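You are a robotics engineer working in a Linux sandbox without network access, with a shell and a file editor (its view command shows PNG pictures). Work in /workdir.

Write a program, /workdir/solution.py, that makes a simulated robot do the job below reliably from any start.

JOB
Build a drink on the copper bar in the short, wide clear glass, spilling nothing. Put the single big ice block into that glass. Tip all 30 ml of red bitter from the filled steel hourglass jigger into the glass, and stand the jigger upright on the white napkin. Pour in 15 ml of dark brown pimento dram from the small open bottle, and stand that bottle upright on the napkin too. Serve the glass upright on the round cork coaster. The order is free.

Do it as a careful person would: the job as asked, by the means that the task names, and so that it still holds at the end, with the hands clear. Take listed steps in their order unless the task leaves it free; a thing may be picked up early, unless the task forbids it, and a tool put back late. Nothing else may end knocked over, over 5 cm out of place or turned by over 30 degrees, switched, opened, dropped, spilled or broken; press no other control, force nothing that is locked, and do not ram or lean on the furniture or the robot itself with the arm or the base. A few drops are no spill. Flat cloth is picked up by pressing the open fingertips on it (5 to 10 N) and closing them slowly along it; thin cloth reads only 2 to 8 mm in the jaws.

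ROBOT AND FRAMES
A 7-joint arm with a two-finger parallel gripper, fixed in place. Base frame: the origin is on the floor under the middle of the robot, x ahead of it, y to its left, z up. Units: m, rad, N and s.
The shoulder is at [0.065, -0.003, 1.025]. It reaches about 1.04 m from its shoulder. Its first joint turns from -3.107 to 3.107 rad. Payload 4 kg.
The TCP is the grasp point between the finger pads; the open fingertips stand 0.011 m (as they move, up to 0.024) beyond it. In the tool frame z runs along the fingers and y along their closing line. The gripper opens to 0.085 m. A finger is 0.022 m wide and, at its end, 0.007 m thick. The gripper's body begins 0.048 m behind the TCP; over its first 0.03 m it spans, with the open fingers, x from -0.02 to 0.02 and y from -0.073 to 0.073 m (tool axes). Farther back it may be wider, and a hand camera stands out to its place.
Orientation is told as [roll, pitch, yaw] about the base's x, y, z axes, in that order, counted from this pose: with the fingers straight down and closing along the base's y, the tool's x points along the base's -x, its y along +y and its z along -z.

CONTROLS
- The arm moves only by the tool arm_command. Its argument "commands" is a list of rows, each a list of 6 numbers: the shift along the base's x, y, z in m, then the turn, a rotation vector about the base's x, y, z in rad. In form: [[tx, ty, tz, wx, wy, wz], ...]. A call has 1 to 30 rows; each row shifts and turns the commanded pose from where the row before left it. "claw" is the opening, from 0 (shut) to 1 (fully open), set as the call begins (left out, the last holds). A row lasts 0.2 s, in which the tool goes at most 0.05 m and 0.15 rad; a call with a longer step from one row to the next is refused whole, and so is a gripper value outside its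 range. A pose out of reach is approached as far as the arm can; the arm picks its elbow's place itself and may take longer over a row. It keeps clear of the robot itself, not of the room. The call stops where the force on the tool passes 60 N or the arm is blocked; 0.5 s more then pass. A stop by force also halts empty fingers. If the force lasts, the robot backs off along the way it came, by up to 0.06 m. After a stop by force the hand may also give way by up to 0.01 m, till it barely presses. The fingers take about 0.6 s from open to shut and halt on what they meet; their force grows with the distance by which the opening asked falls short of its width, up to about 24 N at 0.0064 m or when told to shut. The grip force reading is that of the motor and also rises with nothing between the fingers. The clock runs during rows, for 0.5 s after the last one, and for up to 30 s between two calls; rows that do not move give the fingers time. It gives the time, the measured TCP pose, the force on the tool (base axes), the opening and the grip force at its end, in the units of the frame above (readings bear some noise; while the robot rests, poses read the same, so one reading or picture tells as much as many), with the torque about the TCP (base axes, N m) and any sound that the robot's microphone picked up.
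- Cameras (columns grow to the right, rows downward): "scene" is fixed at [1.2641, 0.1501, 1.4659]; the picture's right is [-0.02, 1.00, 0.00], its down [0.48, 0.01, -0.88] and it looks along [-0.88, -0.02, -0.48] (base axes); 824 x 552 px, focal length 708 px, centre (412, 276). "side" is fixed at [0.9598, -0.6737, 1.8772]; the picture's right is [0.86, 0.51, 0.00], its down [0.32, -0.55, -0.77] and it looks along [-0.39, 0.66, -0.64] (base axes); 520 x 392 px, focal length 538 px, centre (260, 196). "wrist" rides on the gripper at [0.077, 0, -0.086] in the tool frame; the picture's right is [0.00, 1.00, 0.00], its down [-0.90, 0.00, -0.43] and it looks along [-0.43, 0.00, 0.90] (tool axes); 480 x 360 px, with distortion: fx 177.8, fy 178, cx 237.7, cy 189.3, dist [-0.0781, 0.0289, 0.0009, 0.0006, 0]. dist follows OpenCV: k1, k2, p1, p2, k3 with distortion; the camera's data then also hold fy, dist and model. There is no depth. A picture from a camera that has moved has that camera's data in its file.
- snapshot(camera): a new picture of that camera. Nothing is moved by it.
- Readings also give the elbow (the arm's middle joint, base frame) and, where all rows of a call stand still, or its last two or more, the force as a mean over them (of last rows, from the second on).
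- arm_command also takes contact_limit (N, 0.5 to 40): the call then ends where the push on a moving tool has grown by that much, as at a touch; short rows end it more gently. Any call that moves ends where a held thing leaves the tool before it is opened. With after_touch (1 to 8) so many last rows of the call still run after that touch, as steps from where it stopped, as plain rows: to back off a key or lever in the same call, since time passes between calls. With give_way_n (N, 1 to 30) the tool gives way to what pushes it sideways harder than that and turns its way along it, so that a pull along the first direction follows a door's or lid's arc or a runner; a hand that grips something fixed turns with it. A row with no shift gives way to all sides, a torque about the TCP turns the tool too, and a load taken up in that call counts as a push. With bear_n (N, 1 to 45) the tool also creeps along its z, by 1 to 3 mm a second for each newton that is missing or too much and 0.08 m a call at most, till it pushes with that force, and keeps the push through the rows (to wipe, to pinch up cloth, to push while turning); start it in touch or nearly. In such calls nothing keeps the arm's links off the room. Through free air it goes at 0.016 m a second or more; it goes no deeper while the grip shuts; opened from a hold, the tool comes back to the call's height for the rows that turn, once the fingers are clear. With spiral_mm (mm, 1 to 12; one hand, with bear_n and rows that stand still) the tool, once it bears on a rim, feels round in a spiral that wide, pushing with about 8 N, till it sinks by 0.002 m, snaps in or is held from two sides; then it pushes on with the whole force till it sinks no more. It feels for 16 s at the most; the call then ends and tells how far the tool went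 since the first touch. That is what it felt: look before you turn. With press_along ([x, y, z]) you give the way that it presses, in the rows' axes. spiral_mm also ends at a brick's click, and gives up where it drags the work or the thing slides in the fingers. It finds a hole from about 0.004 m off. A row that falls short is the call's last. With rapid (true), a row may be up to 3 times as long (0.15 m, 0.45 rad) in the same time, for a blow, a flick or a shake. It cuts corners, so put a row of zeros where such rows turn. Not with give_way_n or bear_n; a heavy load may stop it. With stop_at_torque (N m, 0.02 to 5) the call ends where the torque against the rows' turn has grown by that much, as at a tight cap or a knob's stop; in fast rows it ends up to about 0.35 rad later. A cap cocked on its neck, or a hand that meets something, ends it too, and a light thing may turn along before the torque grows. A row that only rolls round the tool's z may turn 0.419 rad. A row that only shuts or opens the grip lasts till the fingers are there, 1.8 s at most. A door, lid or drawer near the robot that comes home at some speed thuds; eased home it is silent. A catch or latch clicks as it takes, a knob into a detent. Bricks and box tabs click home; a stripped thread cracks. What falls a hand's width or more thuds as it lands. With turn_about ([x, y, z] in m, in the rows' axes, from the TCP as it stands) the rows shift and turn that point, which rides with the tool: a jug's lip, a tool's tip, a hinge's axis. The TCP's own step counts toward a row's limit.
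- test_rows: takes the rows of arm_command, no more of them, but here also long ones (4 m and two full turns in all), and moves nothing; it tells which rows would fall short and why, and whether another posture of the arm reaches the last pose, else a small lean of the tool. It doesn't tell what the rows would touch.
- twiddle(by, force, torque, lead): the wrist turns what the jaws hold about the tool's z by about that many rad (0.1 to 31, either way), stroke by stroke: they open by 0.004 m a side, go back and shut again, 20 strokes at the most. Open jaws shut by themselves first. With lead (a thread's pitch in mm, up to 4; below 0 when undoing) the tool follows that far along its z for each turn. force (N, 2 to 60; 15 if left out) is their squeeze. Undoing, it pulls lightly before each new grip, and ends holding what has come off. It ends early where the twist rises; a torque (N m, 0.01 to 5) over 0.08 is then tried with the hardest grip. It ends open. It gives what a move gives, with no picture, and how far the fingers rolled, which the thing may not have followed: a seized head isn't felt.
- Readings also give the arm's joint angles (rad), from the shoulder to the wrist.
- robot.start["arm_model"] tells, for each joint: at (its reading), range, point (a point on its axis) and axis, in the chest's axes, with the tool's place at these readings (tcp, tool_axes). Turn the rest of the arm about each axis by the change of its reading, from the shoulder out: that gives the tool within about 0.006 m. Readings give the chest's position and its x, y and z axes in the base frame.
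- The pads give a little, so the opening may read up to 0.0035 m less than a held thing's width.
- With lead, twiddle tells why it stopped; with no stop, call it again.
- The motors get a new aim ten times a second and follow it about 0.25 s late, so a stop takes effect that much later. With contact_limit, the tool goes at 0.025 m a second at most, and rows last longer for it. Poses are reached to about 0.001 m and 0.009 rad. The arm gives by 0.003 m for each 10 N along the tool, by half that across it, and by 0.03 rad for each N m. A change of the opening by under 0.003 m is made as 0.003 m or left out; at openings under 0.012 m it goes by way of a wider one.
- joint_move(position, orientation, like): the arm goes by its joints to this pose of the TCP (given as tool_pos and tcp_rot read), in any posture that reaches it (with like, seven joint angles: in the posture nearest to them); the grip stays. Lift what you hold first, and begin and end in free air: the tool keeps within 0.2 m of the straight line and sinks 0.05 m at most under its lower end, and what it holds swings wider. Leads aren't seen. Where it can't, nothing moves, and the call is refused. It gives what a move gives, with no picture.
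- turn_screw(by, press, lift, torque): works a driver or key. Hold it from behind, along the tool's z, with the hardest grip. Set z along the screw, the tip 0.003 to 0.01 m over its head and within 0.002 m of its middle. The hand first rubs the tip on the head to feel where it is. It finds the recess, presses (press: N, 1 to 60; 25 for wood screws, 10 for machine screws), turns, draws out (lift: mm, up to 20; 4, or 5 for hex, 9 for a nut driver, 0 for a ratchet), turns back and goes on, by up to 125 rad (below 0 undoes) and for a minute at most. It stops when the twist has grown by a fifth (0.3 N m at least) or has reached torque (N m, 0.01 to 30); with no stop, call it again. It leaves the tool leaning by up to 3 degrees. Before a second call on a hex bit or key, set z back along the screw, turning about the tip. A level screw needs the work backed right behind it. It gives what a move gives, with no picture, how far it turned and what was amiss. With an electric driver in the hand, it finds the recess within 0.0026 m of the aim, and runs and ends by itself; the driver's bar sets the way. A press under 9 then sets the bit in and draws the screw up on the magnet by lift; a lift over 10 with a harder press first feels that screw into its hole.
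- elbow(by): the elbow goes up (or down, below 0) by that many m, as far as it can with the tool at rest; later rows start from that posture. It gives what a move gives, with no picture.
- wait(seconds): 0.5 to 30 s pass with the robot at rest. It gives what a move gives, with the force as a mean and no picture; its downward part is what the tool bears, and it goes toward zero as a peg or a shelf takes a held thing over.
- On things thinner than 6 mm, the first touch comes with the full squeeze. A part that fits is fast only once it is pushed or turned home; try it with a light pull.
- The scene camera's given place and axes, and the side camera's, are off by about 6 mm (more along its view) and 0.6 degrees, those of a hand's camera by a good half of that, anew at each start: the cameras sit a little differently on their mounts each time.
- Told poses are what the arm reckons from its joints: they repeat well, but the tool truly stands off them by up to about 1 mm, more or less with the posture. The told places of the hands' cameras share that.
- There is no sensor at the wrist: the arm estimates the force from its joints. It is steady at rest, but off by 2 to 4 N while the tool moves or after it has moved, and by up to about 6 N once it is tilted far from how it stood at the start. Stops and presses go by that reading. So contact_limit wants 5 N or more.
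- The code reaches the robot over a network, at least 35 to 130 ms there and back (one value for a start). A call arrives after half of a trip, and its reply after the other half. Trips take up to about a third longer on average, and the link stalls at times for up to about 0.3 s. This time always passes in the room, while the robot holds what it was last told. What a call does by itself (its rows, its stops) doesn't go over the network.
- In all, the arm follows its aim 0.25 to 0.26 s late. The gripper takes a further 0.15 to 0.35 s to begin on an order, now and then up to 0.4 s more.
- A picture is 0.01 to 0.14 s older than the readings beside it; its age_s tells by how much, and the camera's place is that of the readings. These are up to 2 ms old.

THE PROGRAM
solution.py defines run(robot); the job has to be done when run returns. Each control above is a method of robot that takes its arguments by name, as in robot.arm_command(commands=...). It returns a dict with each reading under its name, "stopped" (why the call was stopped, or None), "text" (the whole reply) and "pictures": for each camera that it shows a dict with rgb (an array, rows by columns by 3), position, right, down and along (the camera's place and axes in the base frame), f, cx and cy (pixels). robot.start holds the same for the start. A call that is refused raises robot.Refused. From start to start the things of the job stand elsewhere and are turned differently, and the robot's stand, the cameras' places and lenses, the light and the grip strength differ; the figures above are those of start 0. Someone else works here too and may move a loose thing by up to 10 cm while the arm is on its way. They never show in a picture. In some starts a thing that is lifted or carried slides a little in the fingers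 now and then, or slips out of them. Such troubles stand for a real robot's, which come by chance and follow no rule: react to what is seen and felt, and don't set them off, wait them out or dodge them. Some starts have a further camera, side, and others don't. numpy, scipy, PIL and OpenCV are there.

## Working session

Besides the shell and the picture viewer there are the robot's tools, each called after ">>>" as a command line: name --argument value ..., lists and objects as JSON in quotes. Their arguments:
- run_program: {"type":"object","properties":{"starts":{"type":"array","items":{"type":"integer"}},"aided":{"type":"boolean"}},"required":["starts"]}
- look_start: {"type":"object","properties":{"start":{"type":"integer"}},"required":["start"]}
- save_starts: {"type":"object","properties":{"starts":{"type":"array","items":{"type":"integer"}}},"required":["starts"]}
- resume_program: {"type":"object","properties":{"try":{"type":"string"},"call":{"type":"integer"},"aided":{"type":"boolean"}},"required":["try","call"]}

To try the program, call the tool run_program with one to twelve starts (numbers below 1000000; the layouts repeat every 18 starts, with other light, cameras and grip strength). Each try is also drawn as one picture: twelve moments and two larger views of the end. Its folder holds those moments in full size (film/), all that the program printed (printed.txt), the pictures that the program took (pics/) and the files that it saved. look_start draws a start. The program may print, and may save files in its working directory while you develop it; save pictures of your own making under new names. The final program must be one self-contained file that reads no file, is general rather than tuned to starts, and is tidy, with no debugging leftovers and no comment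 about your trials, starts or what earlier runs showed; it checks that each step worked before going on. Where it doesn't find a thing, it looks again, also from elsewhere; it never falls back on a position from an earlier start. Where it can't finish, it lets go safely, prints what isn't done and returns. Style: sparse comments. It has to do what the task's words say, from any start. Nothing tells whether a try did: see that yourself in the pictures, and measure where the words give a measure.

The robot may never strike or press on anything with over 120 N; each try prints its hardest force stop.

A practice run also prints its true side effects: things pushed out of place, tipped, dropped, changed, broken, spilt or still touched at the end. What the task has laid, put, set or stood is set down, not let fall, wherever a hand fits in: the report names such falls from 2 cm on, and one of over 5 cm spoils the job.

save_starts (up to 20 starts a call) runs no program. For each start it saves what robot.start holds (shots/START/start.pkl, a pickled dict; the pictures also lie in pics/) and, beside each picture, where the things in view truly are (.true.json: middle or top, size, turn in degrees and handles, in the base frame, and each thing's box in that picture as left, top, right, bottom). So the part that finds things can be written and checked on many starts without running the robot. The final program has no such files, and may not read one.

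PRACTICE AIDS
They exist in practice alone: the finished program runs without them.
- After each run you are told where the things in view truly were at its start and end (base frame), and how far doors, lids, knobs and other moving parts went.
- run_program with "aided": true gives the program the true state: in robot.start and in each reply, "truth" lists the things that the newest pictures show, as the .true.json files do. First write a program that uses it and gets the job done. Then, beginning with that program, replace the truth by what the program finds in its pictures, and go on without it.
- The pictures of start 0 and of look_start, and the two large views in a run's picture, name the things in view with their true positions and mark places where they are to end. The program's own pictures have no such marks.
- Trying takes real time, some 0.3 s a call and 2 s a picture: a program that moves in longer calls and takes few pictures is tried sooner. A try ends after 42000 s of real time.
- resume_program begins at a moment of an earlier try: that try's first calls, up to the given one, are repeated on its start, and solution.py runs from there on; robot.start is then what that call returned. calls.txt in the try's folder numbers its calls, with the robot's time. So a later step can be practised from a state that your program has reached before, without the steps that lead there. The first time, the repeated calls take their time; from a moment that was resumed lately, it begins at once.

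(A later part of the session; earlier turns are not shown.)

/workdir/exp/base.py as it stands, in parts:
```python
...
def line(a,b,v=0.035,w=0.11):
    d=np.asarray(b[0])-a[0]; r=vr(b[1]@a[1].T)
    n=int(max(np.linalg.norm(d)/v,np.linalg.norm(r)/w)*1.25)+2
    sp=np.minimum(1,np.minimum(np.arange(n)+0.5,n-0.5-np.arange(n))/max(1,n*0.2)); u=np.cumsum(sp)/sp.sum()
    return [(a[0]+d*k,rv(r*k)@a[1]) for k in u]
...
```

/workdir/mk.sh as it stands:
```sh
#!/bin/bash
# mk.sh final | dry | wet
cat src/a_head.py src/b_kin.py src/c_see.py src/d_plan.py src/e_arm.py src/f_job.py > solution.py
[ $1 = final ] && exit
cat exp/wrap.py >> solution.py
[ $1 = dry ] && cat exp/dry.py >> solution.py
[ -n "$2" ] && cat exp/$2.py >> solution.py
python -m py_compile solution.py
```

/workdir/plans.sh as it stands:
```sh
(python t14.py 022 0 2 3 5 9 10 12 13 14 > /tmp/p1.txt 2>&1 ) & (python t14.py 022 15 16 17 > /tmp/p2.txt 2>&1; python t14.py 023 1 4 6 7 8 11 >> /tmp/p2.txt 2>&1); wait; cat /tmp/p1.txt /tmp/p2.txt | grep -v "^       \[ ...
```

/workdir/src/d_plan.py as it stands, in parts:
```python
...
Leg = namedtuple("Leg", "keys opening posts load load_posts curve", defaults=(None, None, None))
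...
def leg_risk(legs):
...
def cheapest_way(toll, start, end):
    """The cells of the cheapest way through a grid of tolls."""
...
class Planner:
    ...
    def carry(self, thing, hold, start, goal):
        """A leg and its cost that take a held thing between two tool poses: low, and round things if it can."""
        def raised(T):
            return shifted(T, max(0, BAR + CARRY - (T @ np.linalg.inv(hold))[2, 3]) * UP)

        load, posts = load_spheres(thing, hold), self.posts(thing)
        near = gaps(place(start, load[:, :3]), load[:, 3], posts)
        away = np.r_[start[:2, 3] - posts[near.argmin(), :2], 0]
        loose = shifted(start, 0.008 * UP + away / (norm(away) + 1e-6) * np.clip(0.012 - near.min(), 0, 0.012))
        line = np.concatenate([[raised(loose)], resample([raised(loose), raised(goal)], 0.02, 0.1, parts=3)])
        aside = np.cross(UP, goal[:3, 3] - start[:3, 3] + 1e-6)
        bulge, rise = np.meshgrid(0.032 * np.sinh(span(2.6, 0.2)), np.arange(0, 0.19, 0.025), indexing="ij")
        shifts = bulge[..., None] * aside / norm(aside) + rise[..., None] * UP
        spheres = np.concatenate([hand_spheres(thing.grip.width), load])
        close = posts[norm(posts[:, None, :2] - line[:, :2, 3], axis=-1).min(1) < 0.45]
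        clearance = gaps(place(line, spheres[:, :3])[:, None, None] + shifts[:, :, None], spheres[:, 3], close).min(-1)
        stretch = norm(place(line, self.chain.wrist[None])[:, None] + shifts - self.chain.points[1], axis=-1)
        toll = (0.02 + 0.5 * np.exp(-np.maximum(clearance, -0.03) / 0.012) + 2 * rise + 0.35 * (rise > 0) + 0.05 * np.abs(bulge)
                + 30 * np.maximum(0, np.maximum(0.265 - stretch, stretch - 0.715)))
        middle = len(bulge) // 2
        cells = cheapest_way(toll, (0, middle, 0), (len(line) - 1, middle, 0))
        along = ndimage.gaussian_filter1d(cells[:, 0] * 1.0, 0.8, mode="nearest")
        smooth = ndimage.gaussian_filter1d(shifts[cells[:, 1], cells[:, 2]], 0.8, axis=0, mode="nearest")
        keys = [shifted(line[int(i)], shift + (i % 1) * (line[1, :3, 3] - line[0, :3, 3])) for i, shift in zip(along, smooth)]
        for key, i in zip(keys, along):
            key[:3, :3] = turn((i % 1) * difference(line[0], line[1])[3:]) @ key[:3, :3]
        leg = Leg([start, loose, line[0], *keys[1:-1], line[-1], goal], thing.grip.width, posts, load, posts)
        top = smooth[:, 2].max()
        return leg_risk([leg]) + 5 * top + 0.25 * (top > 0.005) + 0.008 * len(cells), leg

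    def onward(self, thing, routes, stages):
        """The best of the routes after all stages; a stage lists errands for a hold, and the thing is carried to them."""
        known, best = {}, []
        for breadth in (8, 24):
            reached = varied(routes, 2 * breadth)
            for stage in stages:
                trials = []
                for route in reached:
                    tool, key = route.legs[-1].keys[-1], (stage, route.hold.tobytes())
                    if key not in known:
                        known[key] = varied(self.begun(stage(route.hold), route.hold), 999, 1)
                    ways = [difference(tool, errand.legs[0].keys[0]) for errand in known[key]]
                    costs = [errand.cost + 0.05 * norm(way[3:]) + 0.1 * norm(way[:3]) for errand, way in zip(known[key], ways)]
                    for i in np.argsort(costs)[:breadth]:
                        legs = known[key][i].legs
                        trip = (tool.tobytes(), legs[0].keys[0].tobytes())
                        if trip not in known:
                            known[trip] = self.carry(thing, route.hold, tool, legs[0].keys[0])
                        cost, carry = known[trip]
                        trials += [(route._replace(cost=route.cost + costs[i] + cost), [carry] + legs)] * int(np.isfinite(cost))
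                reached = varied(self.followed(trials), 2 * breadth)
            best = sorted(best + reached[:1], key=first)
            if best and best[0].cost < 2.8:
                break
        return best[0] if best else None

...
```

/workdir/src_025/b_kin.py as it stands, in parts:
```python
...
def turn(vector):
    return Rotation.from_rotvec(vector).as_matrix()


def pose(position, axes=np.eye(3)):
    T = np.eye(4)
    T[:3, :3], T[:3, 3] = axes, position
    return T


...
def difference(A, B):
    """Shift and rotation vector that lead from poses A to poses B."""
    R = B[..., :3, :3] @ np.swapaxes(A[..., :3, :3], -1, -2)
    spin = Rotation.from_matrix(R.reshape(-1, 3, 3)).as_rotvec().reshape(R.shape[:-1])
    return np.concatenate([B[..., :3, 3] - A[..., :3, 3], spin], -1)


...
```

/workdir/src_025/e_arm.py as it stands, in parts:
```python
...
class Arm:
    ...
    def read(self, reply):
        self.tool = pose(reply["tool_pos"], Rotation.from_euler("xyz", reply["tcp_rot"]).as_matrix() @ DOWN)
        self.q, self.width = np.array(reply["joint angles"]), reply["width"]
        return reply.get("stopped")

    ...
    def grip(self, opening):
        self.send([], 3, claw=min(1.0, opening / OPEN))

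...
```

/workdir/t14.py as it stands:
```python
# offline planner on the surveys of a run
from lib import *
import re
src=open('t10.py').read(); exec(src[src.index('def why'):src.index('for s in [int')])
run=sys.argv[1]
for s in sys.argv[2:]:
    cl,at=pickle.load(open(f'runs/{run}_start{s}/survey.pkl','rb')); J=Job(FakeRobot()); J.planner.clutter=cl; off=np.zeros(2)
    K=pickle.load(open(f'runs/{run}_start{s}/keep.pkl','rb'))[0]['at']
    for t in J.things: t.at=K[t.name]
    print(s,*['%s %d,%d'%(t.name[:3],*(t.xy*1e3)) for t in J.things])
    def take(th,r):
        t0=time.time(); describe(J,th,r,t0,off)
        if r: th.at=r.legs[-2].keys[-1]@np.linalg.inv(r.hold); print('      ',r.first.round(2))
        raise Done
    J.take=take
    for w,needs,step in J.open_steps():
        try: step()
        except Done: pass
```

```bash
cd /workdir && cp /tmp/d_plan_keep.py src/d_plan.py && python - <<'EOF'
p='src/d_plan.py'; s=open(p).read()
a=s.index("        toll = (0.02 + 0.5 * np.exp("); b=s.index("    def onward(self")
s=s[:a]+'''        toll = (0.02 + 0.5 * np.exp(-np.maximum(clearance, -0.03) / 0.012) + 2 * rise + 0.05 * np.abs(bulge)
                + 30 * np.maximum(0, np.maximum(0.265 - stretch, stretch - 0.715)))
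        middle, step, ways = len(bulge) // 2, difference(line[0], line[1]), []
        for rising in (0.1, 0.35):
            cells = cheapest_way(toll + rising * (rise > 0), (0, middle, 0), (len(line) - 1, middle, 0))
            along = ndimage.gaussian_filter1d(cells[:, 0] * 1.0, 0.8, mode="nearest")
            smooth = ndimage.gaussian_filter1d(shifts[cells[:, 1], cells[:, 2]], 0.8, axis=0, mode="nearest")
            keys = [pose(line[0, :3, 3] + i * step[:3] + shift, turn(i * step[3:]) @ line[0, :3, :3]) for i, shift in zip(along, smooth)]
            leg = Leg([start, loose, line[0], *keys[1:-1], line[-1], goal], thing.grip.width, posts, load, posts)
            top = smooth[:, 2].max()
            ways.append((leg_risk([leg]) + 5 * top + 0.25 * (top > 0.005) + 0.008 * len(cells), leg))
            if top < 0.03:
                break
        return min(ways, key=first)

'''+s[b:]
open(p,'w').write(s)
EOF
python t14.py 026 70 62 63 | grep -v "^       \[" | cut -c1-170; sed -i 's/^(python t14.py 022.*/(python t14.py 026 55 56 57 58 59 60 61 64 > \/tmp\/p1.txt 2>\&1 ) \& (python t14.py 026 65 > \/tmp\/p2.txt 2>\&1; python t14.py 022 0 12 13 14 15 17 >> \/tmp\/p2.txt 2>\&1); wait; cat \/tmp\/p1.txt \/tmp\/p2.txt | grep -v "^       \\[" | cut -c1-150/' plans.sh; cat plans.sh
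```

```text
70 coa 620,6 nap 743,320 gla 521,161 bot 591,-171 jig 449,219 ice 611,114
   glass 1.29 p 0 az -61 - - L7@60%(611,114) - - h [0.042] [] end -60 5.9
   bottle 1.61 p 77 az 7 H13@88%(591,-171) - - - L10@20%(620,6) - H13@0%(800,315) h [0.061, 0.069] [(73, -42)] end 30 6.2
   jigger 2.53 p 56 az -22 H13@75%(449,219) - L9@96%(611,114) H4@10%(620,6) L9@0%(611,114) - H13@0%(694,280) h [0.042, 0.05] [(-119, 45)] end 0 10.7
   ice bl 0.74 p 0 az -84 - - - L11@61%(620,6) - - h [0.042] [] end -89 4.9
62 coa 583,-34 nap 673,390 gla 470,162 bot 535,-162 jig 467,316 ice 620,173
   glass 0.64 p 0 az 28 - - - - - h [0.042] [] end 30 5.3
   bottle 2.34 p 77 az 15 H13@88%(535,-162) - - - - - H13@0%(712,378) h [0.061, 0.156] [(76, -42)] end 90 7.4
   jigger 1.71 p 56 az 9 H13@75%(467,316) - - H11@12%(583,-34) - - H13@15%(594,350) h [0.042, 0.05] [(-79, 0)] end 30 11.3
   ice bl 0.74 p 0 az -100 - - - L11@61%(583,-34) - - h [0.042] [] end -94 5.8
63 coa 578,-130 nap 681,338 gla 524,131 bot 553,-337 jig 440,186 ice 562,36
   glass 0.77 p 0 az -62 - - - - - h [0.042] [] end -60 6.4
   bottle 2.26 p 77 az -15 H13@88%(553,-337) - - - - - H13@0%(739,337) h [0.061, 0.149] [(65, -42)] end 60 10.3
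   jigger 1.97 p 56 az 114 H13@75%(440,186) - - H11@12%(578,-130) - - H13@0%(680,249) h [0.042, 0.05] [(61, 0)] end 60 11.9
   ice bl 0.73 p 0 az -119 - - - L11@61%(578,-130) - - h [0.042] [] end -104 4.7
(python t14.py 026 55 56 57 58 59 60 61 64 > /tmp/p1.txt 2>&1 ) & (python t14.py 026 65 > /tmp/p2.txt 2>&1; python t14.py 022 0 12 13 14 15 17 >> /tmp/p2.txt 2>&1); wait; cat /tmp/p1.txt /tmp/p2.txt | grep -v "^       \[" | cut -c1-150
```

```bash
cd /workdir && bash plans.sh
```

```text
55 coa 580,-20 nap 693,402 gla 470,111 bot 535,-222 jig 426,262 ice 609,84
   glass 0.68 p 0 az 28 - - - - - h [0.042] [] end 30 4.1
   bottle 1.55 p 77 az 0 H13@88%(535,-222) - - - - - H13@0%(728,424) h [0.061, 0.069] [(77, -42)] end 60 6.1
   jigger 1.82 p 56 az -7 H13@75%(426,262) - - H11@12%(580,-20) - - H13@0%(672,316) h [0.042, 0.05] [(-62, 0)] end 0 10.6
   ice bl 0.77 p 0 az -56 - - - L11@61%(580,-20) - - h [0.042] [] end -62 4.3
56 coa 629,-69 nap 756,248 gla 495,22 bot 596,-333 jig 469,240 ice 649,30
   glass 1.45 p 15 az -92 H15@90%(495,22) - L-3@0%(477,-52) - H15@0%(629,-69) h [0.042] [] end -90 4.0
   bottle 1.43 p 77 az -22 H13@88%(596,-333) - - - - - H13@0%(796,291) h [0.061, 0.069] [(80, -42)] end 30 6.1
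   jigger 1.85 p 56 az 68 H13@75%(469,240) - - H11@12%(629,-69) - - H13@0%(696,183) h [0.042, 0.05] [(76, 0)] end 30 8.7
   ice bl 0.79 p 0 az -90 - - - L11@61%(629,-69) - - h [0.042] [] end -67 4.9
57 coa 556,16 nap 701,327 gla 471,161 bot 554,-262 jig 398,278 ice 566,120
   glass 1.01 p 0 az 111 - - L15@85%(566,120) - - h [0.042] [] end 120 3.7
   bottle 2.20 p 77 az -37 H13@88%(554,-262) - - - - - H13@0%(742,329) h [0.061, 0.069] [(66, -42)] end 30 10.7
   jigger 1.91 p 56 az 128 H13@75%(398,278) - - H11@12%(556,16) - - H13@0%(641,261) h [0.042, 0.05] [(84, 0)] end 90 12.7
   ice bl 0.76 p 0 az -60 - - - L11@61%(556,16) - - h [0.042] [] end -88 3.4
58 coa 570,72 nap 687,330 gla 461,204 bot 539,-261 jig 517,284 ice 696,127
   glass 0.60 p 0 az -84 - - - - - h [0.042] [] end -90 4.7
   bottle 1.53 p 70 az -7 H15@87%(539,-261) - - - - - H15@0%(713,382) h [0.061, 0.069] [(125, -42)] end 60 10.5
   jigger 1.52 p 56 az 8 H13@75%(517,284) - - H11@12%(570,72) - - H13@0%(647,251) h [0.042, 0.05] [(-59, 0)] end 0 7.3
   ice bl 1.00 p 10 az 5 - - - L11@61%(570,72) - - h [0.042] [] end -22 2.1
59 coa 580,-70 nap 697,241 gla 470,61 bot 550,-199 jig 403,228 ice 573,33
   glass 1.01 p 0 az 111 - - L15@86%(573,33) - - h [0.042] [] end 120 3.9
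   bottle 1.40 p 77 az 8 H13@88%(550,-199) - - - H15@17%(580,-70) - H13@0%(729,266) h [0.061, 0.069] [(79, -42)] end 30 6.1
   jigger 1.80 p 56 az 75 H13@75%(403,228) - - H11@12%(580,-70) - - H12@16%(687,152) h [0.042, 0.05] [(75, 0)] end 90 11.7
   ice bl 0.69 p 0 az -60 - - - L11@61%(580,-70) - - h [0.042] [] end -68 4.4
60 coa 588,48 nap 683,349 gla 445,195 bot 531,-124 jig 467,326 ice 575,146
   glass 0.86 p 0 az 45 - - L15@57%(427,47) - - h [0.042] [] end 60 5.9
   bottle NONE 0.0
   jigger 3.17 p 66 az 8 H14@75%(467,326) - L5@95%(575,146) L5@0%(575,146) L5@0%(575,146) - H14@0%(632,312) h [0.042, 0.05] [(-47, 0)] end 0 6.2
   ice bl 0.69 p 0 az -90 - - - L11@61%(588,48) - - h [0.042] [] end -85 5.3
61 coa 499,-36 nap 623,340 gla 415,172 bot 497,-174 jig 411,343 ice 686,142
   glass 0.64 p 0 az 29 - - - - - h [0.042] [] end 30 4.0
   bottle 1.39 p 77 az 15 H13@88%(497,-174) - - - - - H13@0%(654,389) h [0.061, 0.069] [(67, -42)] end 60 9.2
   jigger 1.86 p 56 az 83 H13@75%(411,343) - - H11@12%(499,-36) - - H13@0%(576,265) h [0.042, 0.05] [(93, 0)] end 90 14.0
   ice bl 1.00 p 0 az -121 - - - L11@61%(499,-36) - - h [0.042] [] end -125 4.8
64 coa 557,8 nap 673,353 gla 460,177 bot 549,-137 jig 467,301 ice 592,137
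   glass 0.73 p 0 az 29 - - - - - h [0.042] [] end 30 3.9
   bottle 1.77 p 70 az 23 H15@87%(549,-137) - - - - - H15@0%(730,357) h [0.061, 0.069] [(65, -42)] end 60 6.7
   jigger 1.58 p 56 az -7 H13@75%(467,301) - - H11@12%(557,8) - - H13@0%(631,306) h [0.042, 0.05] [(-67, 0)] end 0 9.5
   ice bl 0.75 p 0 az -56 - - - L11@61%(557,8) - - h [0.042] [] end -89 4.1
65 coa 529,-20 nap 640,301 gla 420,111 bot 499,-149 jig 351,116 ice 549,79
   glass 1.08 p 0 az -152 - - L10@0%(351,116) - - h [0.042] [] end -150 3.2
   bottle 1.51 p 77 az 30 H13@88%(499,-149) - - - - - H13@0%(662,355) h [0.061, 0.069] [(70, -42)] end 90 6.9
   jigger 1.67 p 56 az -37 H13@75%(351,116) - - H11@12%(529,-20) - - H13@0%(606,219) h [0.042, 0.05] [(-55, 0)] end 0 8.6
   ice bl 0.65 p 0 az -90 - - - L11@61%(529,-20) - - h [0.042] [] end -92 3.8
0 coa 519,19 nap 625,425 gla 420,161 bot 487,-184 jig 373,298 ice 702,166
   glass 0.64 p 0 az 28 - - - - - h [0.042] [] end 30 3.3
   bottle 1.82 p 70 az 8 H15@87%(487,-184) - - - H15@17%(519,19) - H15@0%(666,430) h [0.061, 0.069] [(74, -42)] end 60 9.0
   jigger 1.61 p 56 az 1 H13@75%(373,298) - - H11@12%(519,19) - - H13@0%(570,355) h [0.042, 0.05] [(-65, 0)] end 30 12.1
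   ice bl 1.07 p 10 az -3 - - - L11@61%(519,19) - - h [0.042] [] end 62 2.8
12 coa 579,-69 nap 686,280 gla 470,62 bot 550,-200 jig 399,180 ice 604,58
   glass 0.65 p 0 az 29 - - - - - h [0.042] [] end 30 4.8
   bottle 1.47 p 77 az 8 H13@88%(550,-200) - - - - - H13@0%(744,274) h [0.061, 0.069] [(79, -42)] end 30 5.7
   jigger 1.76 p 56 az -22 H13@75%(399,180) - - H11@12%(579,-69) - - H13@0%(637,240) h [0.042, 0.05] [(-68, 0)] end 0 10.6
   ice bl 0.71 p 0 az -110 - - - L11@61%(579,-69) - - h [0.042] [] end -98 4.6
13 coa 529,29 nap 648,460 gla 410,267 bot 472,-331 jig 306,325 ice 526,125
   glass 0.96 p 0 az 104 - - - - - h [0.042] [] end 90 3.6
   bottle 2.45 p 70 az -97 H15@87%(472,-331) - - H3@34%(526,125) - - H15@0%(701,482) h [0.061, 0.069] [(-113, 42)] end 30 10.9
   jigger 1.85 p 56 az 128 H13@75%(306,325) - - H11@12%(529,29) - - H13@0%(682,378) h [0.042, 0.05] [(94, 0)] end 90 12.2
   ice bl 0.69 p 0 az -72 - - - L11@61%(529,29) - - h [0.042] [] end -86 3.7
14 coa 629,29 nap 732,379 gla 520,161 bot 598,-134 jig 457,313 ice 648,129
   glass 0.78 p 0 az 28 - - - - - h [0.042] [] end 60 5.3
   bottle 1.32 p 77 az 15 H13@88%(598,-134) - - - - - H13@0%(789,371) h [0.061, 0.069] [(75, -42)] end 30 4.9
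   jigger 1.89 p 56 az 121 H13@75%(457,313) - - H11@12%(629,29) - - H13@0%(681,341) h [0.042, 0.05] [(85, 0)] end 0 9.3
   ice bl 0.79 p 0 az -90 - - - L11@61%(629,29) - - h [0.042] [] end -87 4.8
15 coa 580,-19 nap 675,412 gla 471,112 bot 540,-214 jig 469,212 ice 561,110
   glass 0.93 p 0 az 35 - - L12@43%(561,110) - - h [0.042] [] end 30 4.4
   bottle 1.58 p 77 az 8 H13@88%(540,-214) - - - - - H13@0%(702,463) h [0.061, 0.069] [(77, -42)] end 90 7.8
   jigger 2.27 p 56 az -21 H13@75%(469,212) - H15@96%(580,-19) H4@10%(580,-19) H15@0%(580,-19) - H13@15%(634,333) h [0.042, 0.05] [(-107, 45)] end 30 
   ice bl 0.69 p 0 az -97 - - - L11@61%(580,-19) - - h [0.042] [] end -92 4.7
17 coa 606,-130 nap 718,271 gla 521,62 bot 585,-359 jig 450,256 ice 682,85
   glass 0.65 p 0 az 28 - - - - - h [0.042] [] end 30 6.1
   bottle 2.14 p 77 az -38 H13@88%(585,-359) - - - L6@19%(606,-130) - H13@0%(776,273) h [0.061, 0.069] [(66, -42)] end 30 7.7
   jigger 1.88 p 56 az 76 H13@75%(450,256) - - H11@12%(606,-130) - - H13@0%(629,268) h [0.042, 0.05] [(62, 0)] end 60 11.4
   ice bl 0.85 p 0 az -137 - - - L11@61%(606,-130) - - h [0.042] [] end -103 6.2
```

```bash
cd /workdir && ./mk.sh dry
```

```text
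(no output)
```

>>> run_program --starts '[60,66,67,68,69,71,88,80,81,74,75,91]' --aided true

```text
start 60: the program ran to its end; ended at 445 s after 303 calls; force stops 0; side effects: none; picture: runs/027_start60/film.png
truly, at the start (base frame, m): ice block middle [0.576, 0.147, 0.976], turned 180.0 degrees; rocks glass top [0.446, 0.196, 0.957], turned -43.0 degrees; jigger middle [0.466, 0.325, 1.006], turned -44.0 degrees; rocks glass middle [0.446, 0.196, 0.986], turned -43.0 degrees; folded napkin middle [0.685, 0.35, 0.948], turned -54.0 degrees; pimento dram bottle middle [0.532, -0.126, 1.04], turned -102.0 degrees; coaster middle [0.589, 0.048, 0.948], turned 82.0 degrees; torch igniter middle [0.365, -0.388, 1.104], slid to -0.0 (shut 0.0, open 0.004); torch gas knob middle [0.365, -0.373, 1.076], turned to 0.0 degrees (shut 0.0, open 90.0); tall jigger middle [0.392, -0.302, 1.013], turned 90.0 degrees; wide jigger middle [0.406, -0.36, 1.005], turned 90.0 degrees; bar torch middle [0.365, -0.44, 1.025], turned 90.0 degrees; mixing tin middle [0.428, 0.047, 1.009], turned 90.0 degrees; red bitter bottle cap middle [0.54, -0.45, 1.235], turned 102.0 degrees; red bitter bottle middle [0.54, -0.45, 1.093], turned 102.0 degrees; ice cube middle [0.659, -0.186, 0.962], turned 158.0 degrees
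truly, at the end (base frame, m): ice block middle [0.59, 0.049, 0.994], turned -175.0 degrees; rocks glass top [0.59, 0.05, 0.963], turned -27.0 degrees; jigger middle [0.597, 0.365, 1.013], turned -104.0 degrees; rocks glass middle [0.59, 0.05, 0.992], turned -27.0 degrees; folded napkin middle [0.685, 0.35, 0.948], turned -54.0 degrees; pimento dram bottle middle [0.743, 0.34, 1.047], turned -86.0 degrees; coaster middle [0.589, 0.048, 0.948], turned 82.0 degrees; shaker lid middle [0.484, 0.478, 1.082], turned 90.0 degrees; cobbler shaker middle [0.485, 0.478, 0.998], turned 90.0 degrees; mixing tin middle [0.428, 0.047, 1.009], turned 90.0 degrees; vermouth bottle stopper middle [0.9, 0.45, 1.266], turned 90.0 degrees; medium shaker tin middle [0.375, 0.457, 1.03], turned 90.0 degrees; ice tongs middle [0.89, 0.246, 0.957], turned 90.0 degrees; vermouth bottle middle [0.9, 0.45, 1.106], turned 90.0 degrees; cocktail strainer middle [0.73, 0.029, 0.952], turned 102.0 degrees; large shaker tin middle [0.453, 0.58, 1.034], turned 90.0 degrees
truly, parts that move: torch igniter slides from 0 (shut) to 4 (open) mm: -0 at the start, -0 to -0 on the way, -0 at the end; torch gas knob turns from 0 (shut) to 90 (open) degrees: 0 at the start, 0 to 0 on the way, 0 at the end
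The drink is built and served.

start 66: the program ran to its end; ended at 416 s after 298 calls; force stops 0; side effects: none; picture: runs/027_start66/film.png
truly, at the start (base frame, m): ice block middle [0.605, 0.059, 0.976], turned 159.0 degrees; rocks glass top [0.471, 0.062, 0.957], turned 90.0 degrees; jigger middle [0.402, 0.179, 1.006], turned -87.0 degrees; rocks glass middle [0.471, 0.062, 0.986], turned 90.0 degrees; folded napkin middle [0.688, 0.281, 0.948], turned 38.0 degrees; pimento dram bottle middle [0.55, -0.2, 1.04], turned 90.0 degrees; coaster middle [0.58, -0.07, 0.948], turned 90.0 degrees; medium shaker tin middle [0.375, 0.357, 1.03], turned 90.0 degrees; shaker lid middle [0.484, 0.378, 1.082], turned 90.0 degrees; cut mixing glass middle [0.375, 0.454, 1.013], turned 90.0 degrees; large shaker tin middle [0.453, 0.48, 1.034], turned 90.0 degrees; cobbler shaker middle [0.485, 0.378, 0.998], turned 90.0 degrees; salt tube cap middle [0.415, 0.547, 1.026], turned 90.0 degrees; dropper cap middle [0.465, 0.541, 1.005], turned 90.0 degrees; salt tube middle [0.415, 0.547, 0.989], turned 90.0 degrees; dropper cap middle [0.505, 0.544, 1.005], turned 110.0 degrees
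truly, at the end (base frame, m): ice block middle [0.581, -0.068, 0.994], turned 172.0 degrees; rocks glass top [0.58, -0.068, 0.963], turned 89.0 degrees; jigger middle [0.638, 0.239, 1.013], turned -64.0 degrees; rocks glass middle [0.58, -0.068, 0.992], turned 89.0 degrees; folded napkin middle [0.688, 0.281, 0.948], turned 38.0 degrees; pimento dram bottle middle [0.747, 0.272, 1.047], turned 112.0 degrees; coaster middle [0.58, -0.069, 0.948], turned 90.0 degrees; vermouth bottle stopper middle [0.9, 0.35, 1.266], turned 90.0 degrees; shaker lid middle [0.484, 0.378, 1.082], turned 90.0 degrees; vermouth bottle middle [0.9, 0.35, 1.106], turned 90.0 degrees; ice tongs middle [0.89, 0.146, 0.957], turned 90.0 degrees; cobbler shaker middle [0.485, 0.378, 0.998], turned 90.0 degrees; cocktail strainer middle [0.73, -0.071, 0.952], turned 102.0 degrees; mixing tin middle [0.428, -0.053, 1.009], turned 90.0 degrees; rum bottle stopper middle [0.9, 0.5, 1.173], turned 90.0 degrees; medium shaker tin middle [0.375, 0.357, 1.03], turned 90.0 degrees
truly, parts that move: torch igniter slides from 0 (shut) to 4 (open) mm: -0 at the start, -0 to -0 on the way, -0 at the end; torch gas knob turns from 0 (shut) to 90 (open) degrees: 0 at the start, 0 to 0 on the way, 0 at the end
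The drink is built and served.

start 67: the program ran to its end; ended at 737 s after 530 calls; force stops 0; side effects: none; picture: runs/027_start67/film.png
truly, at the start (base frame, m): ice block middle [0.528, 0.126, 0.976], turned 17.0 degrees; rocks glass top [0.412, 0.268, 0.957], turned 48.0 degrees; jigger middle [0.308, 0.326, 1.006], turned 66.0 degrees; rocks glass middle [0.412, 0.268, 0.986], turned 48.0 degrees; folded napkin middle [0.65, 0.462, 0.948], turned -112.0 degrees; pimento dram bottle middle [0.474, -0.333, 1.04], turned -157.0 degrees; coaster middle [0.53, 0.03, 0.948], turned 90.0 degrees; mixing tin middle [0.378, 0.046, 1.009], turned 90.0 degrees; tall jigger middle [0.342, -0.302, 1.013], turned 90.0 degrees; cocktail strainer middle [0.68, 0.029, 0.952], turned 102.0 degrees; ice cube middle [0.609, -0.186, 0.962], turned 158.0 degrees; ice cube middle [0.65, -0.163, 0.962], turned 87.0 degrees
truly, at the end (base frame, m): ice block middle [0.53, 0.032, 0.994], turned 5.0 degrees; rocks glass top [0.529, 0.032, 0.963], turned 118.0 degrees; jigger middle [0.685, 0.381, 1.013], turned 27.0 degrees; rocks glass middle [0.529, 0.032, 0.992], turned 118.0 degrees; folded napkin middle [0.65, 0.462, 0.948], turned -112.0 degrees; pimento dram bottle middle [0.705, 0.484, 1.047], turned 30.0 degrees; coaster middle [0.53, 0.031, 0.948], turned 90.0 degrees; vermouth bottle stopper middle [0.85, 0.45, 1.266], turned 90.0 degrees; vermouth bottle middle [0.85, 0.45, 1.106], turned 90.0 degrees; ice tongs middle [0.84, 0.246, 0.957], turned 90.0 degrees; shaker lid middle [0.434, 0.478, 1.082], turned 90.0 degrees; rum bottle stopper middle [0.85, 0.6, 1.173], turned 90.0 degrees; cocktail strainer middle [0.68, 0.029,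 0.952], turned 102.0 degrees; cobbler shaker middle [0.435, 0.478, 0.998], turned 90.0 degrees; rum bottle middle [0.85, 0.6, 1.058], turned 90.0 degrees; mixing tin middle [0.378, 0.046, 1.009], turned 90.0 degrees
truly, parts that move: torch igniter slides from 0 (shut) to 4 (open) mm: -0 at the start, -0 to -0 on the way, -0 at the end; torch gas knob turns from 0 (shut) to 90 (open) degrees: 0 at the start, 0 to 0 on the way, 0 at the end
At 15 ml of dram in the glass and its bottle on the napkin: there is no clear way for the bottle.
The drink is built and served.

start 68: the program ran to its end; ended at 406 s after 293 calls; force stops 0; side effects: none; picture: runs/027_start68/film.png
truly, at the start (base frame, m): ice block middle [0.65, 0.13, 0.976], turned 90.0 degrees; rocks glass top [0.521, 0.162, 0.957], turned 90.0 degrees; jigger middle [0.457, 0.314, 1.006], turned -116.0 degrees; rocks glass middle [0.521, 0.162, 0.986], turned 90.0 degrees; folded napkin middle [0.733, 0.381, 0.948], turned 37.0 degrees; pimento dram bottle middle [0.599, -0.134, 1.04], turned -88.0 degrees; coaster middle [0.63, 0.03, 0.948], turned 90.0 degrees; mixing tin middle [0.478, 0.047, 1.009], turned 90.0 degrees; tall jigger middle [0.442, -0.302, 1.013], turned 90.0 degrees; torch gas knob middle [0.415, -0.373, 1.076], turned to 0.0 degrees (shut 0.0, open 90.0); torch igniter middle [0.415, -0.388, 1.104], slid to -0.0 (shut 0.0, open 0.004); wide jigger middle [0.456, -0.36, 1.005], turned 90.0 degrees; bar torch middle [0.415, -0.44, 1.025], turned 90.0 degrees; red bitter bottle cap middle [0.59, -0.45, 1.235], turned 102.0 degrees
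truly, at the end (base frame, m): ice block middle [0.631, 0.031, 0.994], turned 93.0 degrees; rocks glass top [0.63, 0.031, 0.963], turned 123.0 degrees; jigger middle [0.681, 0.339, 1.013], turned -178.0 degrees; rocks glass middle [0.63, 0.031, 0.992], turned 123.0 degrees; folded napkin middle [0.733, 0.381, 0.948], turned 37.0 degrees; pimento dram bottle middle [0.74, 0.436, 1.047], turned -45.0 degrees; coaster middle [0.63, 0.03, 0.948], turned 90.0 degrees; vermouth bottle stopper middle [0.95, 0.45, 1.266], turned 90.0 degrees; vermouth bottle middle [0.95, 0.45, 1.106], turned 90.0 degrees; shaker lid middle [0.534, 0.478, 1.082], turned 90.0 degrees; ice tongs middle [0.94, 0.246, 0.957], turned 90.0 degrees; cobbler shaker middle [0.535, 0.478, 0.998], turned 90.0 degrees; cocktail strainer middle [0.78, 0.029, 0.952], turned 102.0 degrees; rum bottle stopper middle [0.95, 0.6, 1.173], turned 90.0 degrees; mixing tin middle [0.478, 0.047, 1.009], turned 90.0 degrees; medium shaker tin middle [0.425, 0.457, 1.03], turned 90.0 degrees
truly, parts that move: torch gas knob turns from 0 (shut) to 90 (open) degrees: 0 at the start, 0 to 0 on the way, 0 at the end; torch igniter slides from 0 (shut) to 4 (open) mm: -0 at the start, -0 to -0 on the way, -0 at the end
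The drink is built and served.

start 69: the program ran to its end; ended at 423 s after 311 calls; force stops 0; side effects: none; picture: runs/027_start69/film.png
truly, at the start (base frame, m): ice block middle [0.561, 0.11, 0.976], turned -97.0 degrees; rocks glass top [0.471, 0.112, 0.957], turned 90.0 degrees; jigger middle [0.469, 0.212, 1.006], turned 49.0 degrees; rocks glass middle [0.471, 0.112, 0.986], turned 90.0 degrees; folded napkin middle [0.676, 0.412, 0.948], turned -163.0 degrees; pimento dram bottle middle [0.54, -0.215, 1.04], turned -111.0 degrees; coaster middle [0.58, -0.02, 0.948], turned 90.0 degrees; mixing tin middle [0.428, -0.003, 1.009], turned 90.0 degrees; tall jigger middle [0.392, -0.352, 1.013], turned 90.0 degrees; torch gas knob middle [0.365, -0.423, 1.076], turned to 0.0 degrees (shut 0.0, open 90.0); torch igniter middle [0.365, -0.438, 1.104], slid to -0.0 (shut 0.0, open 0.004); wide jigger middle [0.406, -0.41, 1.005], turned 90.0 degrees; ice cube middle [0.659, -0.236, 0.962], turned 158.0 degrees; bar torch middle [0.365, -0.49, 1.025], turned 90.0 degrees
truly, at the end (base frame, m): ice block middle [0.582, -0.019, 0.994], turned -92.0 degrees; rocks glass top [0.582, -0.019, 0.963], turned 84.0 degrees; jigger middle [0.635, 0.334, 1.013], turned 100.0 degrees; rocks glass middle [0.582, -0.019, 0.992], turned 84.0 degrees; folded napkin middle [0.676, 0.412, 0.948], turned -163.0 degrees; pimento dram bottle middle [0.703, 0.466, 1.047], turned -30.0 degrees; coaster middle [0.58, -0.019, 0.948], turned 90.0 degrees; shaker lid middle [0.484, 0.428, 1.082], turned 90.0 degrees; vermouth bottle stopper middle [0.9, 0.4, 1.266], turned 90.0 degrees; cobbler shaker middle [0.485, 0.428, 0.998], turned 90.0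 degrees; vermouth bottle middle [0.9, 0.4, 1.106], turned 90.0 degrees; ice tongs middle [0.89, 0.196, 0.957], turned 90.0 degrees; medium shaker tin middle [0.375, 0.407, 1.03], turned 90.0 degrees; mixing tin middle [0.428, -0.003, 1.009], turned 90.0 degrees; cocktail strainer middle [0.73, -0.021, 0.952], turned 102.0 degrees; large shaker tin middle [0.453, 0.53, 1.034], turned 90.0 degrees
truly, parts that move: torch gas knob turns from 0 (shut) to 90 (open) degrees: 0 at the start, 0 to 0 on the way, 0 at the end; torch igniter slides from 0 (shut) to 4 (open) mm: -0 at the start, -0 to -0 on the way, -0 at the end
The drink is built and served.

start 71: the program ran to its end; ended at 436 s after 321 calls; force stops 0; side effects: none; picture: runs/027_start71/film.png
truly, at the start (base frame, m): ice block middle [0.682, 0.086, 0.976], turned -46.0 degrees; rocks glass top [0.521, 0.062, 0.957], turned 90.0 degrees; jigger middle [0.45, 0.255, 1.006], turned 98.0 degrees; rocks glass middle [0.521, 0.062, 0.986], turned 90.0 degrees; folded napkin middle [0.719, 0.271, 0.948], turned -133.0 degrees; pimento dram bottle middle [0.585, -0.359, 1.04], turned 74.0 degrees; coaster middle [0.605, -0.13, 0.948], turned 62.0 degrees; mixing tin middle [0.478, -0.053, 1.009], turned 90.0 degrees; tall jigger middle [0.442, -0.402, 1.013], turned 90.0 degrees; torch gas knob middle [0.415, -0.473, 1.076], turned to 0.0 degrees (shut 0.0, open 90.0); torch igniter middle [0.415, -0.488, 1.104], slid to -0.0 (shut 0.0, open 0.004); wide jigger middle [0.456, -0.46, 1.005], turned 90.0 degrees; bar torch middle [0.415, -0.54, 1.025], turned 90.0 degrees
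truly, at the end (base frame, m): ice block middle [0.606, -0.129, 0.994], turned -12.0 degrees; rocks glass top [0.606, -0.128, 0.963], turned 90.0 degrees; jigger middle [0.63, 0.269, 1.013], turned 83.0 degrees; rocks glass middle [0.606, -0.128, 0.992], turned 90.0 degrees; folded napkin middle [0.719, 0.271, 0.948], turned -133.0 degrees; pimento dram bottle middle [0.778, 0.274, 1.047], turned 140.0 degrees; coaster middle [0.605, -0.13, 0.948], turned 62.0 degrees; shaker lid middle [0.534, 0.378, 1.082], turned 90.0 degrees; cobbler shaker middle [0.535, 0.378, 0.998], turned 90.0 degrees; mixing tin middle [0.478, -0.053, 1.009], turned 90.0 degrees; medium shaker tin middle [0.425, 0.357, 1.03], turned 90.0 degrees; vermouth bottle stopper middle [0.95, 0.35, 1.266], turned 90.0 degrees; large shaker tin middle [0.503, 0.48, 1.034], turned 90.0 degrees; ice tongs middle [0.94, 0.146, 0.957], turned 90.0 degrees; vermouth bottle middle [0.95, 0.35, 1.106], turned 90.0 degrees; cocktail strainer middle [0.78, -0.071, 0.952], turned 102.0 degrees
truly, parts that move: torch gas knob turns from 0 (shut) to 90 (open) degrees: 0 at the start, 0 to 0 on the way, 0 at the end; torch igniter slides from 0 (shut) to 4 (open) mm: -0 at the start, -0 to -0 on the way, -0 at the end
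The drink is built and served.

start 88: the program ran to its end; ended at 411 s after 291 calls; force stops 0; side effects: none; picture: runs/027_start88/film.png
truly, at the start (base frame, m): ice block middle [0.612, 0.115, 0.976], turned 96.0 degrees; rocks glass top [0.521, 0.162, 0.957], turned 90.0 degrees; jigger middle [0.449, 0.219, 1.006], turned 109.0 degrees; rocks glass middle [0.521, 0.162, 0.986], turned 90.0 degrees; folded napkin middle [0.743, 0.322, 0.948], turned 130.0 degrees; pimento dram bottle middle [0.592, -0.17, 1.04], turned 151.0 degrees; coaster middle [0.62, 0.007, 0.948], turned -3.0 degrees; tall jigger middle [0.442, -0.302, 1.013], turned 90.0 degrees; torch igniter middle [0.415, -0.388, 1.104], slid to -0.0 (shut 0.0, open 0.004); torch gas knob middle [0.415, -0.373, 1.076], turned to 0.0 degrees (shut 0.0, open 90.0); mixing tin middle [0.478, 0.047, 1.009], turned 90.0 degrees; wide jigger middle [0.456, -0.36, 1.005], turned 90.0 degrees; bar torch middle [0.415, -0.44, 1.025], turned 90.0 degrees; red bitter bottle cap middle [0.59, -0.45, 1.235], turned 102.0 degrees; red bitter bottle middle [0.59, -0.45, 1.093], turned 102.0 degrees
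truly, at the end (base frame, m): ice block middle [0.622, 0.008, 0.994], turned 90.0 degrees; rocks glass top [0.621, 0.008, 0.963], turned 92.0 degrees; jigger middle [0.695, 0.282, 1.013], turned 133.0 degrees; rocks glass middle [0.621, 0.008, 0.992], turned 92.0 degrees; folded napkin middle [0.743, 0.322, 0.948], turned 130.0 degrees; pimento dram bottle middle [0.8, 0.317, 1.047], turned 173.0 degrees; coaster middle [0.62, 0.008, 0.948], turned -3.0 degrees; ice tongs middle [0.94, 0.246, 0.957], turned 90.0 degrees; cocktail strainer middle [0.78, 0.029, 0.952], turned 102.0 degrees; vermouth bottle middle [0.95, 0.45, 1.106], turned 90.0 degrees; shaker lid middle [0.534, 0.478, 1.082], turned 90.0 degrees; mixing tin middle [0.478, 0.047, 1.009], turned 90.0 degrees; cobbler shaker middle [0.535, 0.478, 0.998], turned 90.0 degrees; medium shaker tin middle [0.425, 0.457, 1.03], turned 90.0 degrees; ice cube middle [0.75, -0.163, 0.962], turned 87.0 degrees
truly, parts that move: torch igniter slides from 0 (shut) to 4 (open) mm: -0 at the start, -0 to -0 on the way, -0 at the end; torch gas knob turns from 0 (shut) to 90 (open) degrees: 0 at the start, 0 to 0 on the way, 0 at the end
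The drink is built and served.

start 80: the program ran to its end; ended at 432 s after 313 calls; force stops 0; side effects: none; picture: runs/027_start80/film.png
truly, at the start (base frame, m): ice block middle [0.622, 0.173, 0.976], turned -100.0 degrees; rocks glass top [0.471, 0.162, 0.957], turned 90.0 degrees; jigger middle [0.468, 0.316, 1.006], turned -57.0 degrees; rocks glass middle [0.471, 0.162, 0.986], turned 90.0 degrees; folded napkin middle [0.676, 0.391, 0.948], turned 161.0 degrees; pimento dram bottle middle [0.536, -0.164, 1.04], turned -103.0 degrees; coaster middle [0.584, -0.035, 0.948], turned 85.0 degrees; medium shaker tin middle [0.375, 0.457, 1.03], turned 90.0 degrees; shaker lid middle [0.484, 0.478, 1.082], turned 90.0 degrees; cut mixing glass middle [0.375, 0.554, 1.013], turned 90.0 degrees; cobbler shaker middle [0.485, 0.478, 0.998], turned 90.0 degrees; mixing tin middle [0.428, 0.046, 1.009], turned 90.0 degrees; large shaker tin middle [0.454, 0.58, 1.034], turned 90.0 degrees; salt tube cap middle [0.415, 0.646, 1.026], turned 90.0 degrees
truly, at the end (base frame, m): ice block middle [0.584, -0.032, 0.994], turned -93.0 degrees; rocks glass top [0.584, -0.032, 0.963], turned 93.0 degrees; jigger middle [0.594, 0.349, 1.013], turned -34.0 degrees; rocks glass middle [0.584, -0.032, 0.992], turned 93.0 degrees; folded napkin middle [0.676, 0.391, 0.948], turned 161.0 degrees; pimento dram bottle middle [0.688, 0.431, 1.047], turned -58.0 degrees; coaster middle [0.583, -0.034, 0.948], turned 85.0 degrees; shaker lid middle [0.484, 0.478, 1.082], turned 90.0 degrees; mixing tin middle [0.428, 0.046, 1.009], turned 90.0 degrees; cobbler shaker middle [0.485, 0.478, 0.998], turned 90.0 degrees; vermouth bottle stopper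 middle [0.9, 0.45, 1.266], turned 90.0 degrees; medium shaker tin middle [0.375, 0.457, 1.03], turned 90.0 degrees; ice tongs middle [0.89, 0.246, 0.957], turned 90.0 degrees; cocktail strainer middle [0.73, 0.029, 0.952], turned 102.0 degrees; vermouth bottle middle [0.9, 0.45, 1.106], turned 90.0 degrees; large shaker tin middle [0.454, 0.58, 1.034], turned 90.0 degrees
truly, parts that move: torch igniter slides from 0 (shut) to 4 (open) mm: -0 at the start, -0 to -0 on the way, -0 at the end; torch gas knob turns from 0 (shut) to 90 (open) degrees: 0 at the start, 0 to 0 on the way, 0 at the end
The drink is built and served.

start 81: the program ran to its end; ended at 437 s after 315 calls; force stops 0; side effects: none; picture: runs/027_start81/film.png
truly, at the start (base frame, m): ice block middle [0.563, 0.037, 0.976], turned 151.0 degrees; rocks glass top [0.525, 0.132, 0.957], turned -18.0 degrees; jigger middle [0.441, 0.187, 1.006], turned -39.0 degrees; rocks glass middle [0.525, 0.132, 0.987], turned -18.0 degrees; folded napkin middle [0.682, 0.34, 0.948], turned 44.0 degrees; pimento dram bottle middle [0.555, -0.337, 1.04], turned -87.0 degrees; coaster middle [0.579, -0.13, 0.948], turned 15.0 degrees; medium shaker tin middle [0.375, 0.357, 1.03], turned 90.0 degrees; shaker lid middle [0.484, 0.378, 1.082], turned 90.0 degrees; cobbler shaker middle [0.485, 0.378, 0.998], turned 90.0 degrees; cut mixing glass middle [0.375, 0.454, 1.013], turned 90.0 degrees; large shaker tin middle [0.453, 0.48, 1.034], turned 90.0 degrees; mixing tin middle [0.428, -0.053, 1.009], turned 90.0 degrees; salt tube cap middle [0.415, 0.547, 1.026], turned 90.0 degrees; dropper cap middle [0.465, 0.541, 1.005], turned 90.0 degrees
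truly, at the end (base frame, m): ice block middle [0.58, -0.131, 0.994], turned 166.0 degrees; rocks glass top [0.58, -0.13, 0.963], turned -16.0 degrees; jigger middle [0.68, 0.25, 1.013], turned -93.0 degrees; rocks glass middle [0.58, -0.13, 0.992], turned -16.0 degrees; folded napkin middle [0.682, 0.34, 0.948], turned 44.0 degrees; pimento dram bottle middle [0.739, 0.337, 1.047], turned -14.0 degrees; coaster middle [0.579, -0.13, 0.948], turned 15.0 degrees; vermouth bottle stopper middle [0.9, 0.35, 1.266], turned 90.0 degrees; shaker lid middle [0.484, 0.378, 1.082], turned 90.0 degrees; ice tongs middle [0.89, 0.146, 0.957], turned 90.0 degrees; vermouth bottle middle [0.9, 0.35, 1.106], turned 90.0 degrees; cocktail strainer middle [0.73, -0.071, 0.952], turned 102.0 degrees; cobbler shaker middle [0.485, 0.378, 0.998], turned 90.0 degrees; mixing tin middle [0.428, -0.053, 1.009], turned 90.0 degrees; medium shaker tin middle [0.375, 0.357, 1.03], turned 90.0 degrees; rum bottle stopper middle [0.9, 0.5, 1.173], turned 90.0 degrees
truly, parts that move: torch igniter slides from 0 (shut) to 4 (open) mm: -0 at the start, -0 to -0 on the way, -0 at the end; torch gas knob turns from 0 (shut) to 90 (open) degrees: 0 at the start, 0 to 0 on the way, 0 at the end
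The drink is built and served.

start 74: the program ran to its end; ended at 423 s after 300 calls; force stops 0; side effects: none; picture: runs/027_start74/film.png
truly, at the start (base frame, m): ice block middle [0.65, 0.03, 0.976], turned 90.0 degrees; rocks glass top [0.496, 0.022, 0.957], turned 104.0 degrees; jigger middle [0.47, 0.238, 1.006], turned 80.0 degrees; rocks glass middle [0.496, 0.022, 0.986], turned 104.0 degrees; folded napkin middle [0.759, 0.248, 0.948], turned -88.0 degrees; pimento dram bottle middle [0.598, -0.334, 1.04], turned 20.0 degrees; coaster middle [0.63, -0.07, 0.948], turned 90.0 degrees; mixing tin middle [0.478, -0.053, 1.009], turned 90.0 degrees; medium shaker tin middle [0.425, 0.357, 1.03], turned 90.0 degrees; shaker lid middle [0.534, 0.378, 1.082], turned 90.0 degrees; cobbler shaker middle [0.535, 0.378, 0.998], turned 90.0 degrees; cut mixing glass middle [0.425, 0.454, 1.013], turned 90.0 degrees; large shaker tin middle [0.503, 0.48, 1.034], turned 90.0 degrees
truly, at the end (base frame, m): ice block middle [0.63, -0.073, 0.994], turned 114.0 degrees; rocks glass top [0.63, -0.072, 0.963], turned 108.0 degrees; jigger middle [0.763, 0.186, 1.013], turned 42.0 degrees; rocks glass middle [0.63, -0.072, 0.992], turned 108.0 degrees; folded napkin middle [0.759, 0.248, 0.948], turned -88.0 degrees; pimento dram bottle middle [0.804, 0.295, 1.047], turned 75.0 degrees; coaster middle [0.63, -0.07, 0.948], turned 90.0 degrees; vermouth bottle stopper middle [0.95, 0.35, 1.266], turned 90.0 degrees; ice tongs middle [0.94, 0.146, 0.957], turned 90.0 degrees; vermouth bottle middle [0.95, 0.35, 1.106], turned 90.0 degrees; shaker lid middle [0.534, 0.378, 1.082], turned 90.0 degrees; cocktail strainer middle [0.78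, -0.071, 0.952], turned 102.0 degrees; cobbler shaker middle [0.535, 0.378, 0.998], turned 90.0 degrees; mixing tin middle [0.478, -0.053, 1.009], turned 90.0 degrees; rum bottle stopper middle [0.95, 0.5, 1.173], turned 90.0 degrees; medium shaker tin middle [0.425, 0.357, 1.03], turned 90.0 degrees
truly, parts that move: torch igniter slides from 0 (shut) to 4 (open) mm: -0 at the start, -0 to -0 on the way, -0 at the end; torch gas knob turns from 0 (shut) to 90 (open) degrees: 0 at the start, 0 to 0 on the way, 0 at the end
The drink is built and served.

start 75: the program ran to its end; ended at 469 s after 319 calls; force stops 0; side effects: none; picture: runs/027_start75/film.png
truly, at the start (base frame, m): ice block middle [0.567, 0.12, 0.976], turned 30.0 degrees; rocks glass top [0.471, 0.162, 0.957], turned 90.0 degrees; jigger middle [0.399, 0.278, 1.006], turned -66.0 degrees; rocks glass middle [0.471, 0.162, 0.986], turned 90.0 degrees; folded napkin middle [0.703, 0.328, 0.948], turned -87.0 degrees; pimento dram bottle middle [0.554, -0.262, 1.04], turned -83.0 degrees; coaster middle [0.556, 0.016, 0.948], turned -2.0 degrees; mixing tin middle [0.428, 0.046, 1.009], turned 90.0 degrees; medium shaker tin middle [0.375, 0.457, 1.03], turned 90.0 degrees; shaker lid middle [0.484, 0.478, 1.082], turned 90.0 degrees; cobbler shaker middle [0.485, 0.478, 0.998], turned 90.0 degrees; cut mixing glass middle [0.375, 0.554, 1.013], turned 90.0 degrees; large shaker tin middle [0.454, 0.58, 1.034], turned 90.0 degrees
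truly, at the end (base frame, m): ice block middle [0.555, 0.018, 0.994], turned 3.0 degrees; rocks glass top [0.555, 0.018, 0.963], turned 99.0 degrees; jigger middle [0.643, 0.264, 1.013], turned -104.0 degrees; rocks glass middle [0.555, 0.018, 0.992], turned 99.0 degrees; folded napkin middle [0.703, 0.328, 0.948], turned -87.0 degrees; pimento dram bottle middle [0.743, 0.33, 1.047], turned -16.0 degrees; coaster middle [0.556, 0.016, 0.948], turned -2.0 degrees; mixing tin middle [0.428, 0.046, 1.009], turned 90.0 degrees; cocktail strainer middle [0.73, 0.029, 0.952], turned 102.0 degrees; ice tongs middle [0.89, 0.246, 0.957], turned 90.0 degrees; shaker lid middle [0.484, 0.478, 1.082], turned 90.0 degrees; vermouth bottle stopper middle [0.9, 0.45, 1.266], turned 90.0 degrees; ice cube middle [0.7, -0.163, 0.962], turned 87.0 degrees; cobbler shaker middle [0.485, 0.478, 0.998], turned 90.0 degrees; ice cube middle [0.659, -0.186, 0.962], turned 158.0 degrees; vermouth bottle middle [0.9, 0.45, 1.106], turned 90.0 degrees
truly, parts that move: torch igniter slides from 0 (shut) to 4 (open) mm: -0 at the start, -0 to -0 on the way, -0 at the end; torch gas knob turns from 0 (shut) to 90 (open) degrees: 0 at the start, 0 to 0 on the way, 0 at the end
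The drink is built and served.

start 91: the program ran to its end; ended at 422 s after 309 calls; force stops 0; side effects: none; picture: runs/027_start91/film.png
truly, at the start (base frame, m): ice block middle [0.61, 0.085, 0.976], turned -146.0 degrees; jigger middle [0.427, 0.262, 1.006], turned -127.0 degrees; rocks glass middle [0.471, 0.112, 0.986], turned 90.0 degrees; folded napkin middle [0.694, 0.403, 0.948], turned -149.0 degrees; pimento dram bottle middle [0.535, -0.222, 1.04], turned 26.0 degrees; coaster middle [0.58, -0.02, 0.948], turned 90.0 degrees; mixing tin middle [0.428, -0.003, 1.009], turned 90.0 degrees; tall jigger middle [0.392, -0.352, 1.013], turned 90.0 degrees; torch gas knob middle [0.365, -0.423, 1.076], turned to 0.0 degrees (shut 0.0, open 90.0); torch igniter middle [0.365, -0.438, 1.104], slid to -0.0 (shut 0.0, open 0.004); wide jigger middle [0.406, -0.41, 1.005], turned 90.0 degrees; ice cube middle [0.659, -0.236, 0.962], turned 158.0 degrees
truly, at the end (base frame, m): ice block middle [0.582, -0.018, 0.994], turned -152.0 degrees; rocks glass top [0.581, -0.018, 0.963], turned 92.0 degrees; jigger middle [0.672, 0.317, 1.013], turned -158.0 degrees; rocks glass middle [0.581, -0.018, 0.992], turned 92.0 degrees; folded napkin middle [0.694, 0.403, 0.948], turned -149.0 degrees; pimento dram bottle middle [0.73, 0.428, 1.047], turned 86.0 degrees; coaster middle [0.58, -0.02, 0.948], turned 90.0 degrees; shaker lid middle [0.484, 0.428, 1.082], turned 90.0 degrees; vermouth bottle middle [0.9, 0.4, 1.106], turned 90.0 degrees; ice tongs middle [0.89, 0.196, 0.957], turned 90.0 degrees; cobbler shaker middle [0.485, 0.428, 0.998], turned 90.0 degrees; cocktail strainer middle [0.73, -0.021, 0.952], turned 102.0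 degrees; mixing tin middle [0.428, -0.003, 1.009], turned 90.0 degrees; medium shaker tin middle [0.375, 0.407, 1.03], turned 90.0 degrees; large shaker tin middle [0.453, 0.53, 1.034], turned 90.0 degrees; rum bottle middle [0.9, 0.55, 1.058], turned 90.0 degrees
truly, parts that move: torch gas knob turns from 0 (shut) to 90 (open) degrees: 0 at the start, 0 to 0 on the way, 0 at the end; torch igniter slides from 0 (shut) to 4 (open) mm: -0 at the start, -0 to -0 on the way, -0 at the end
The drink is built and served.
```

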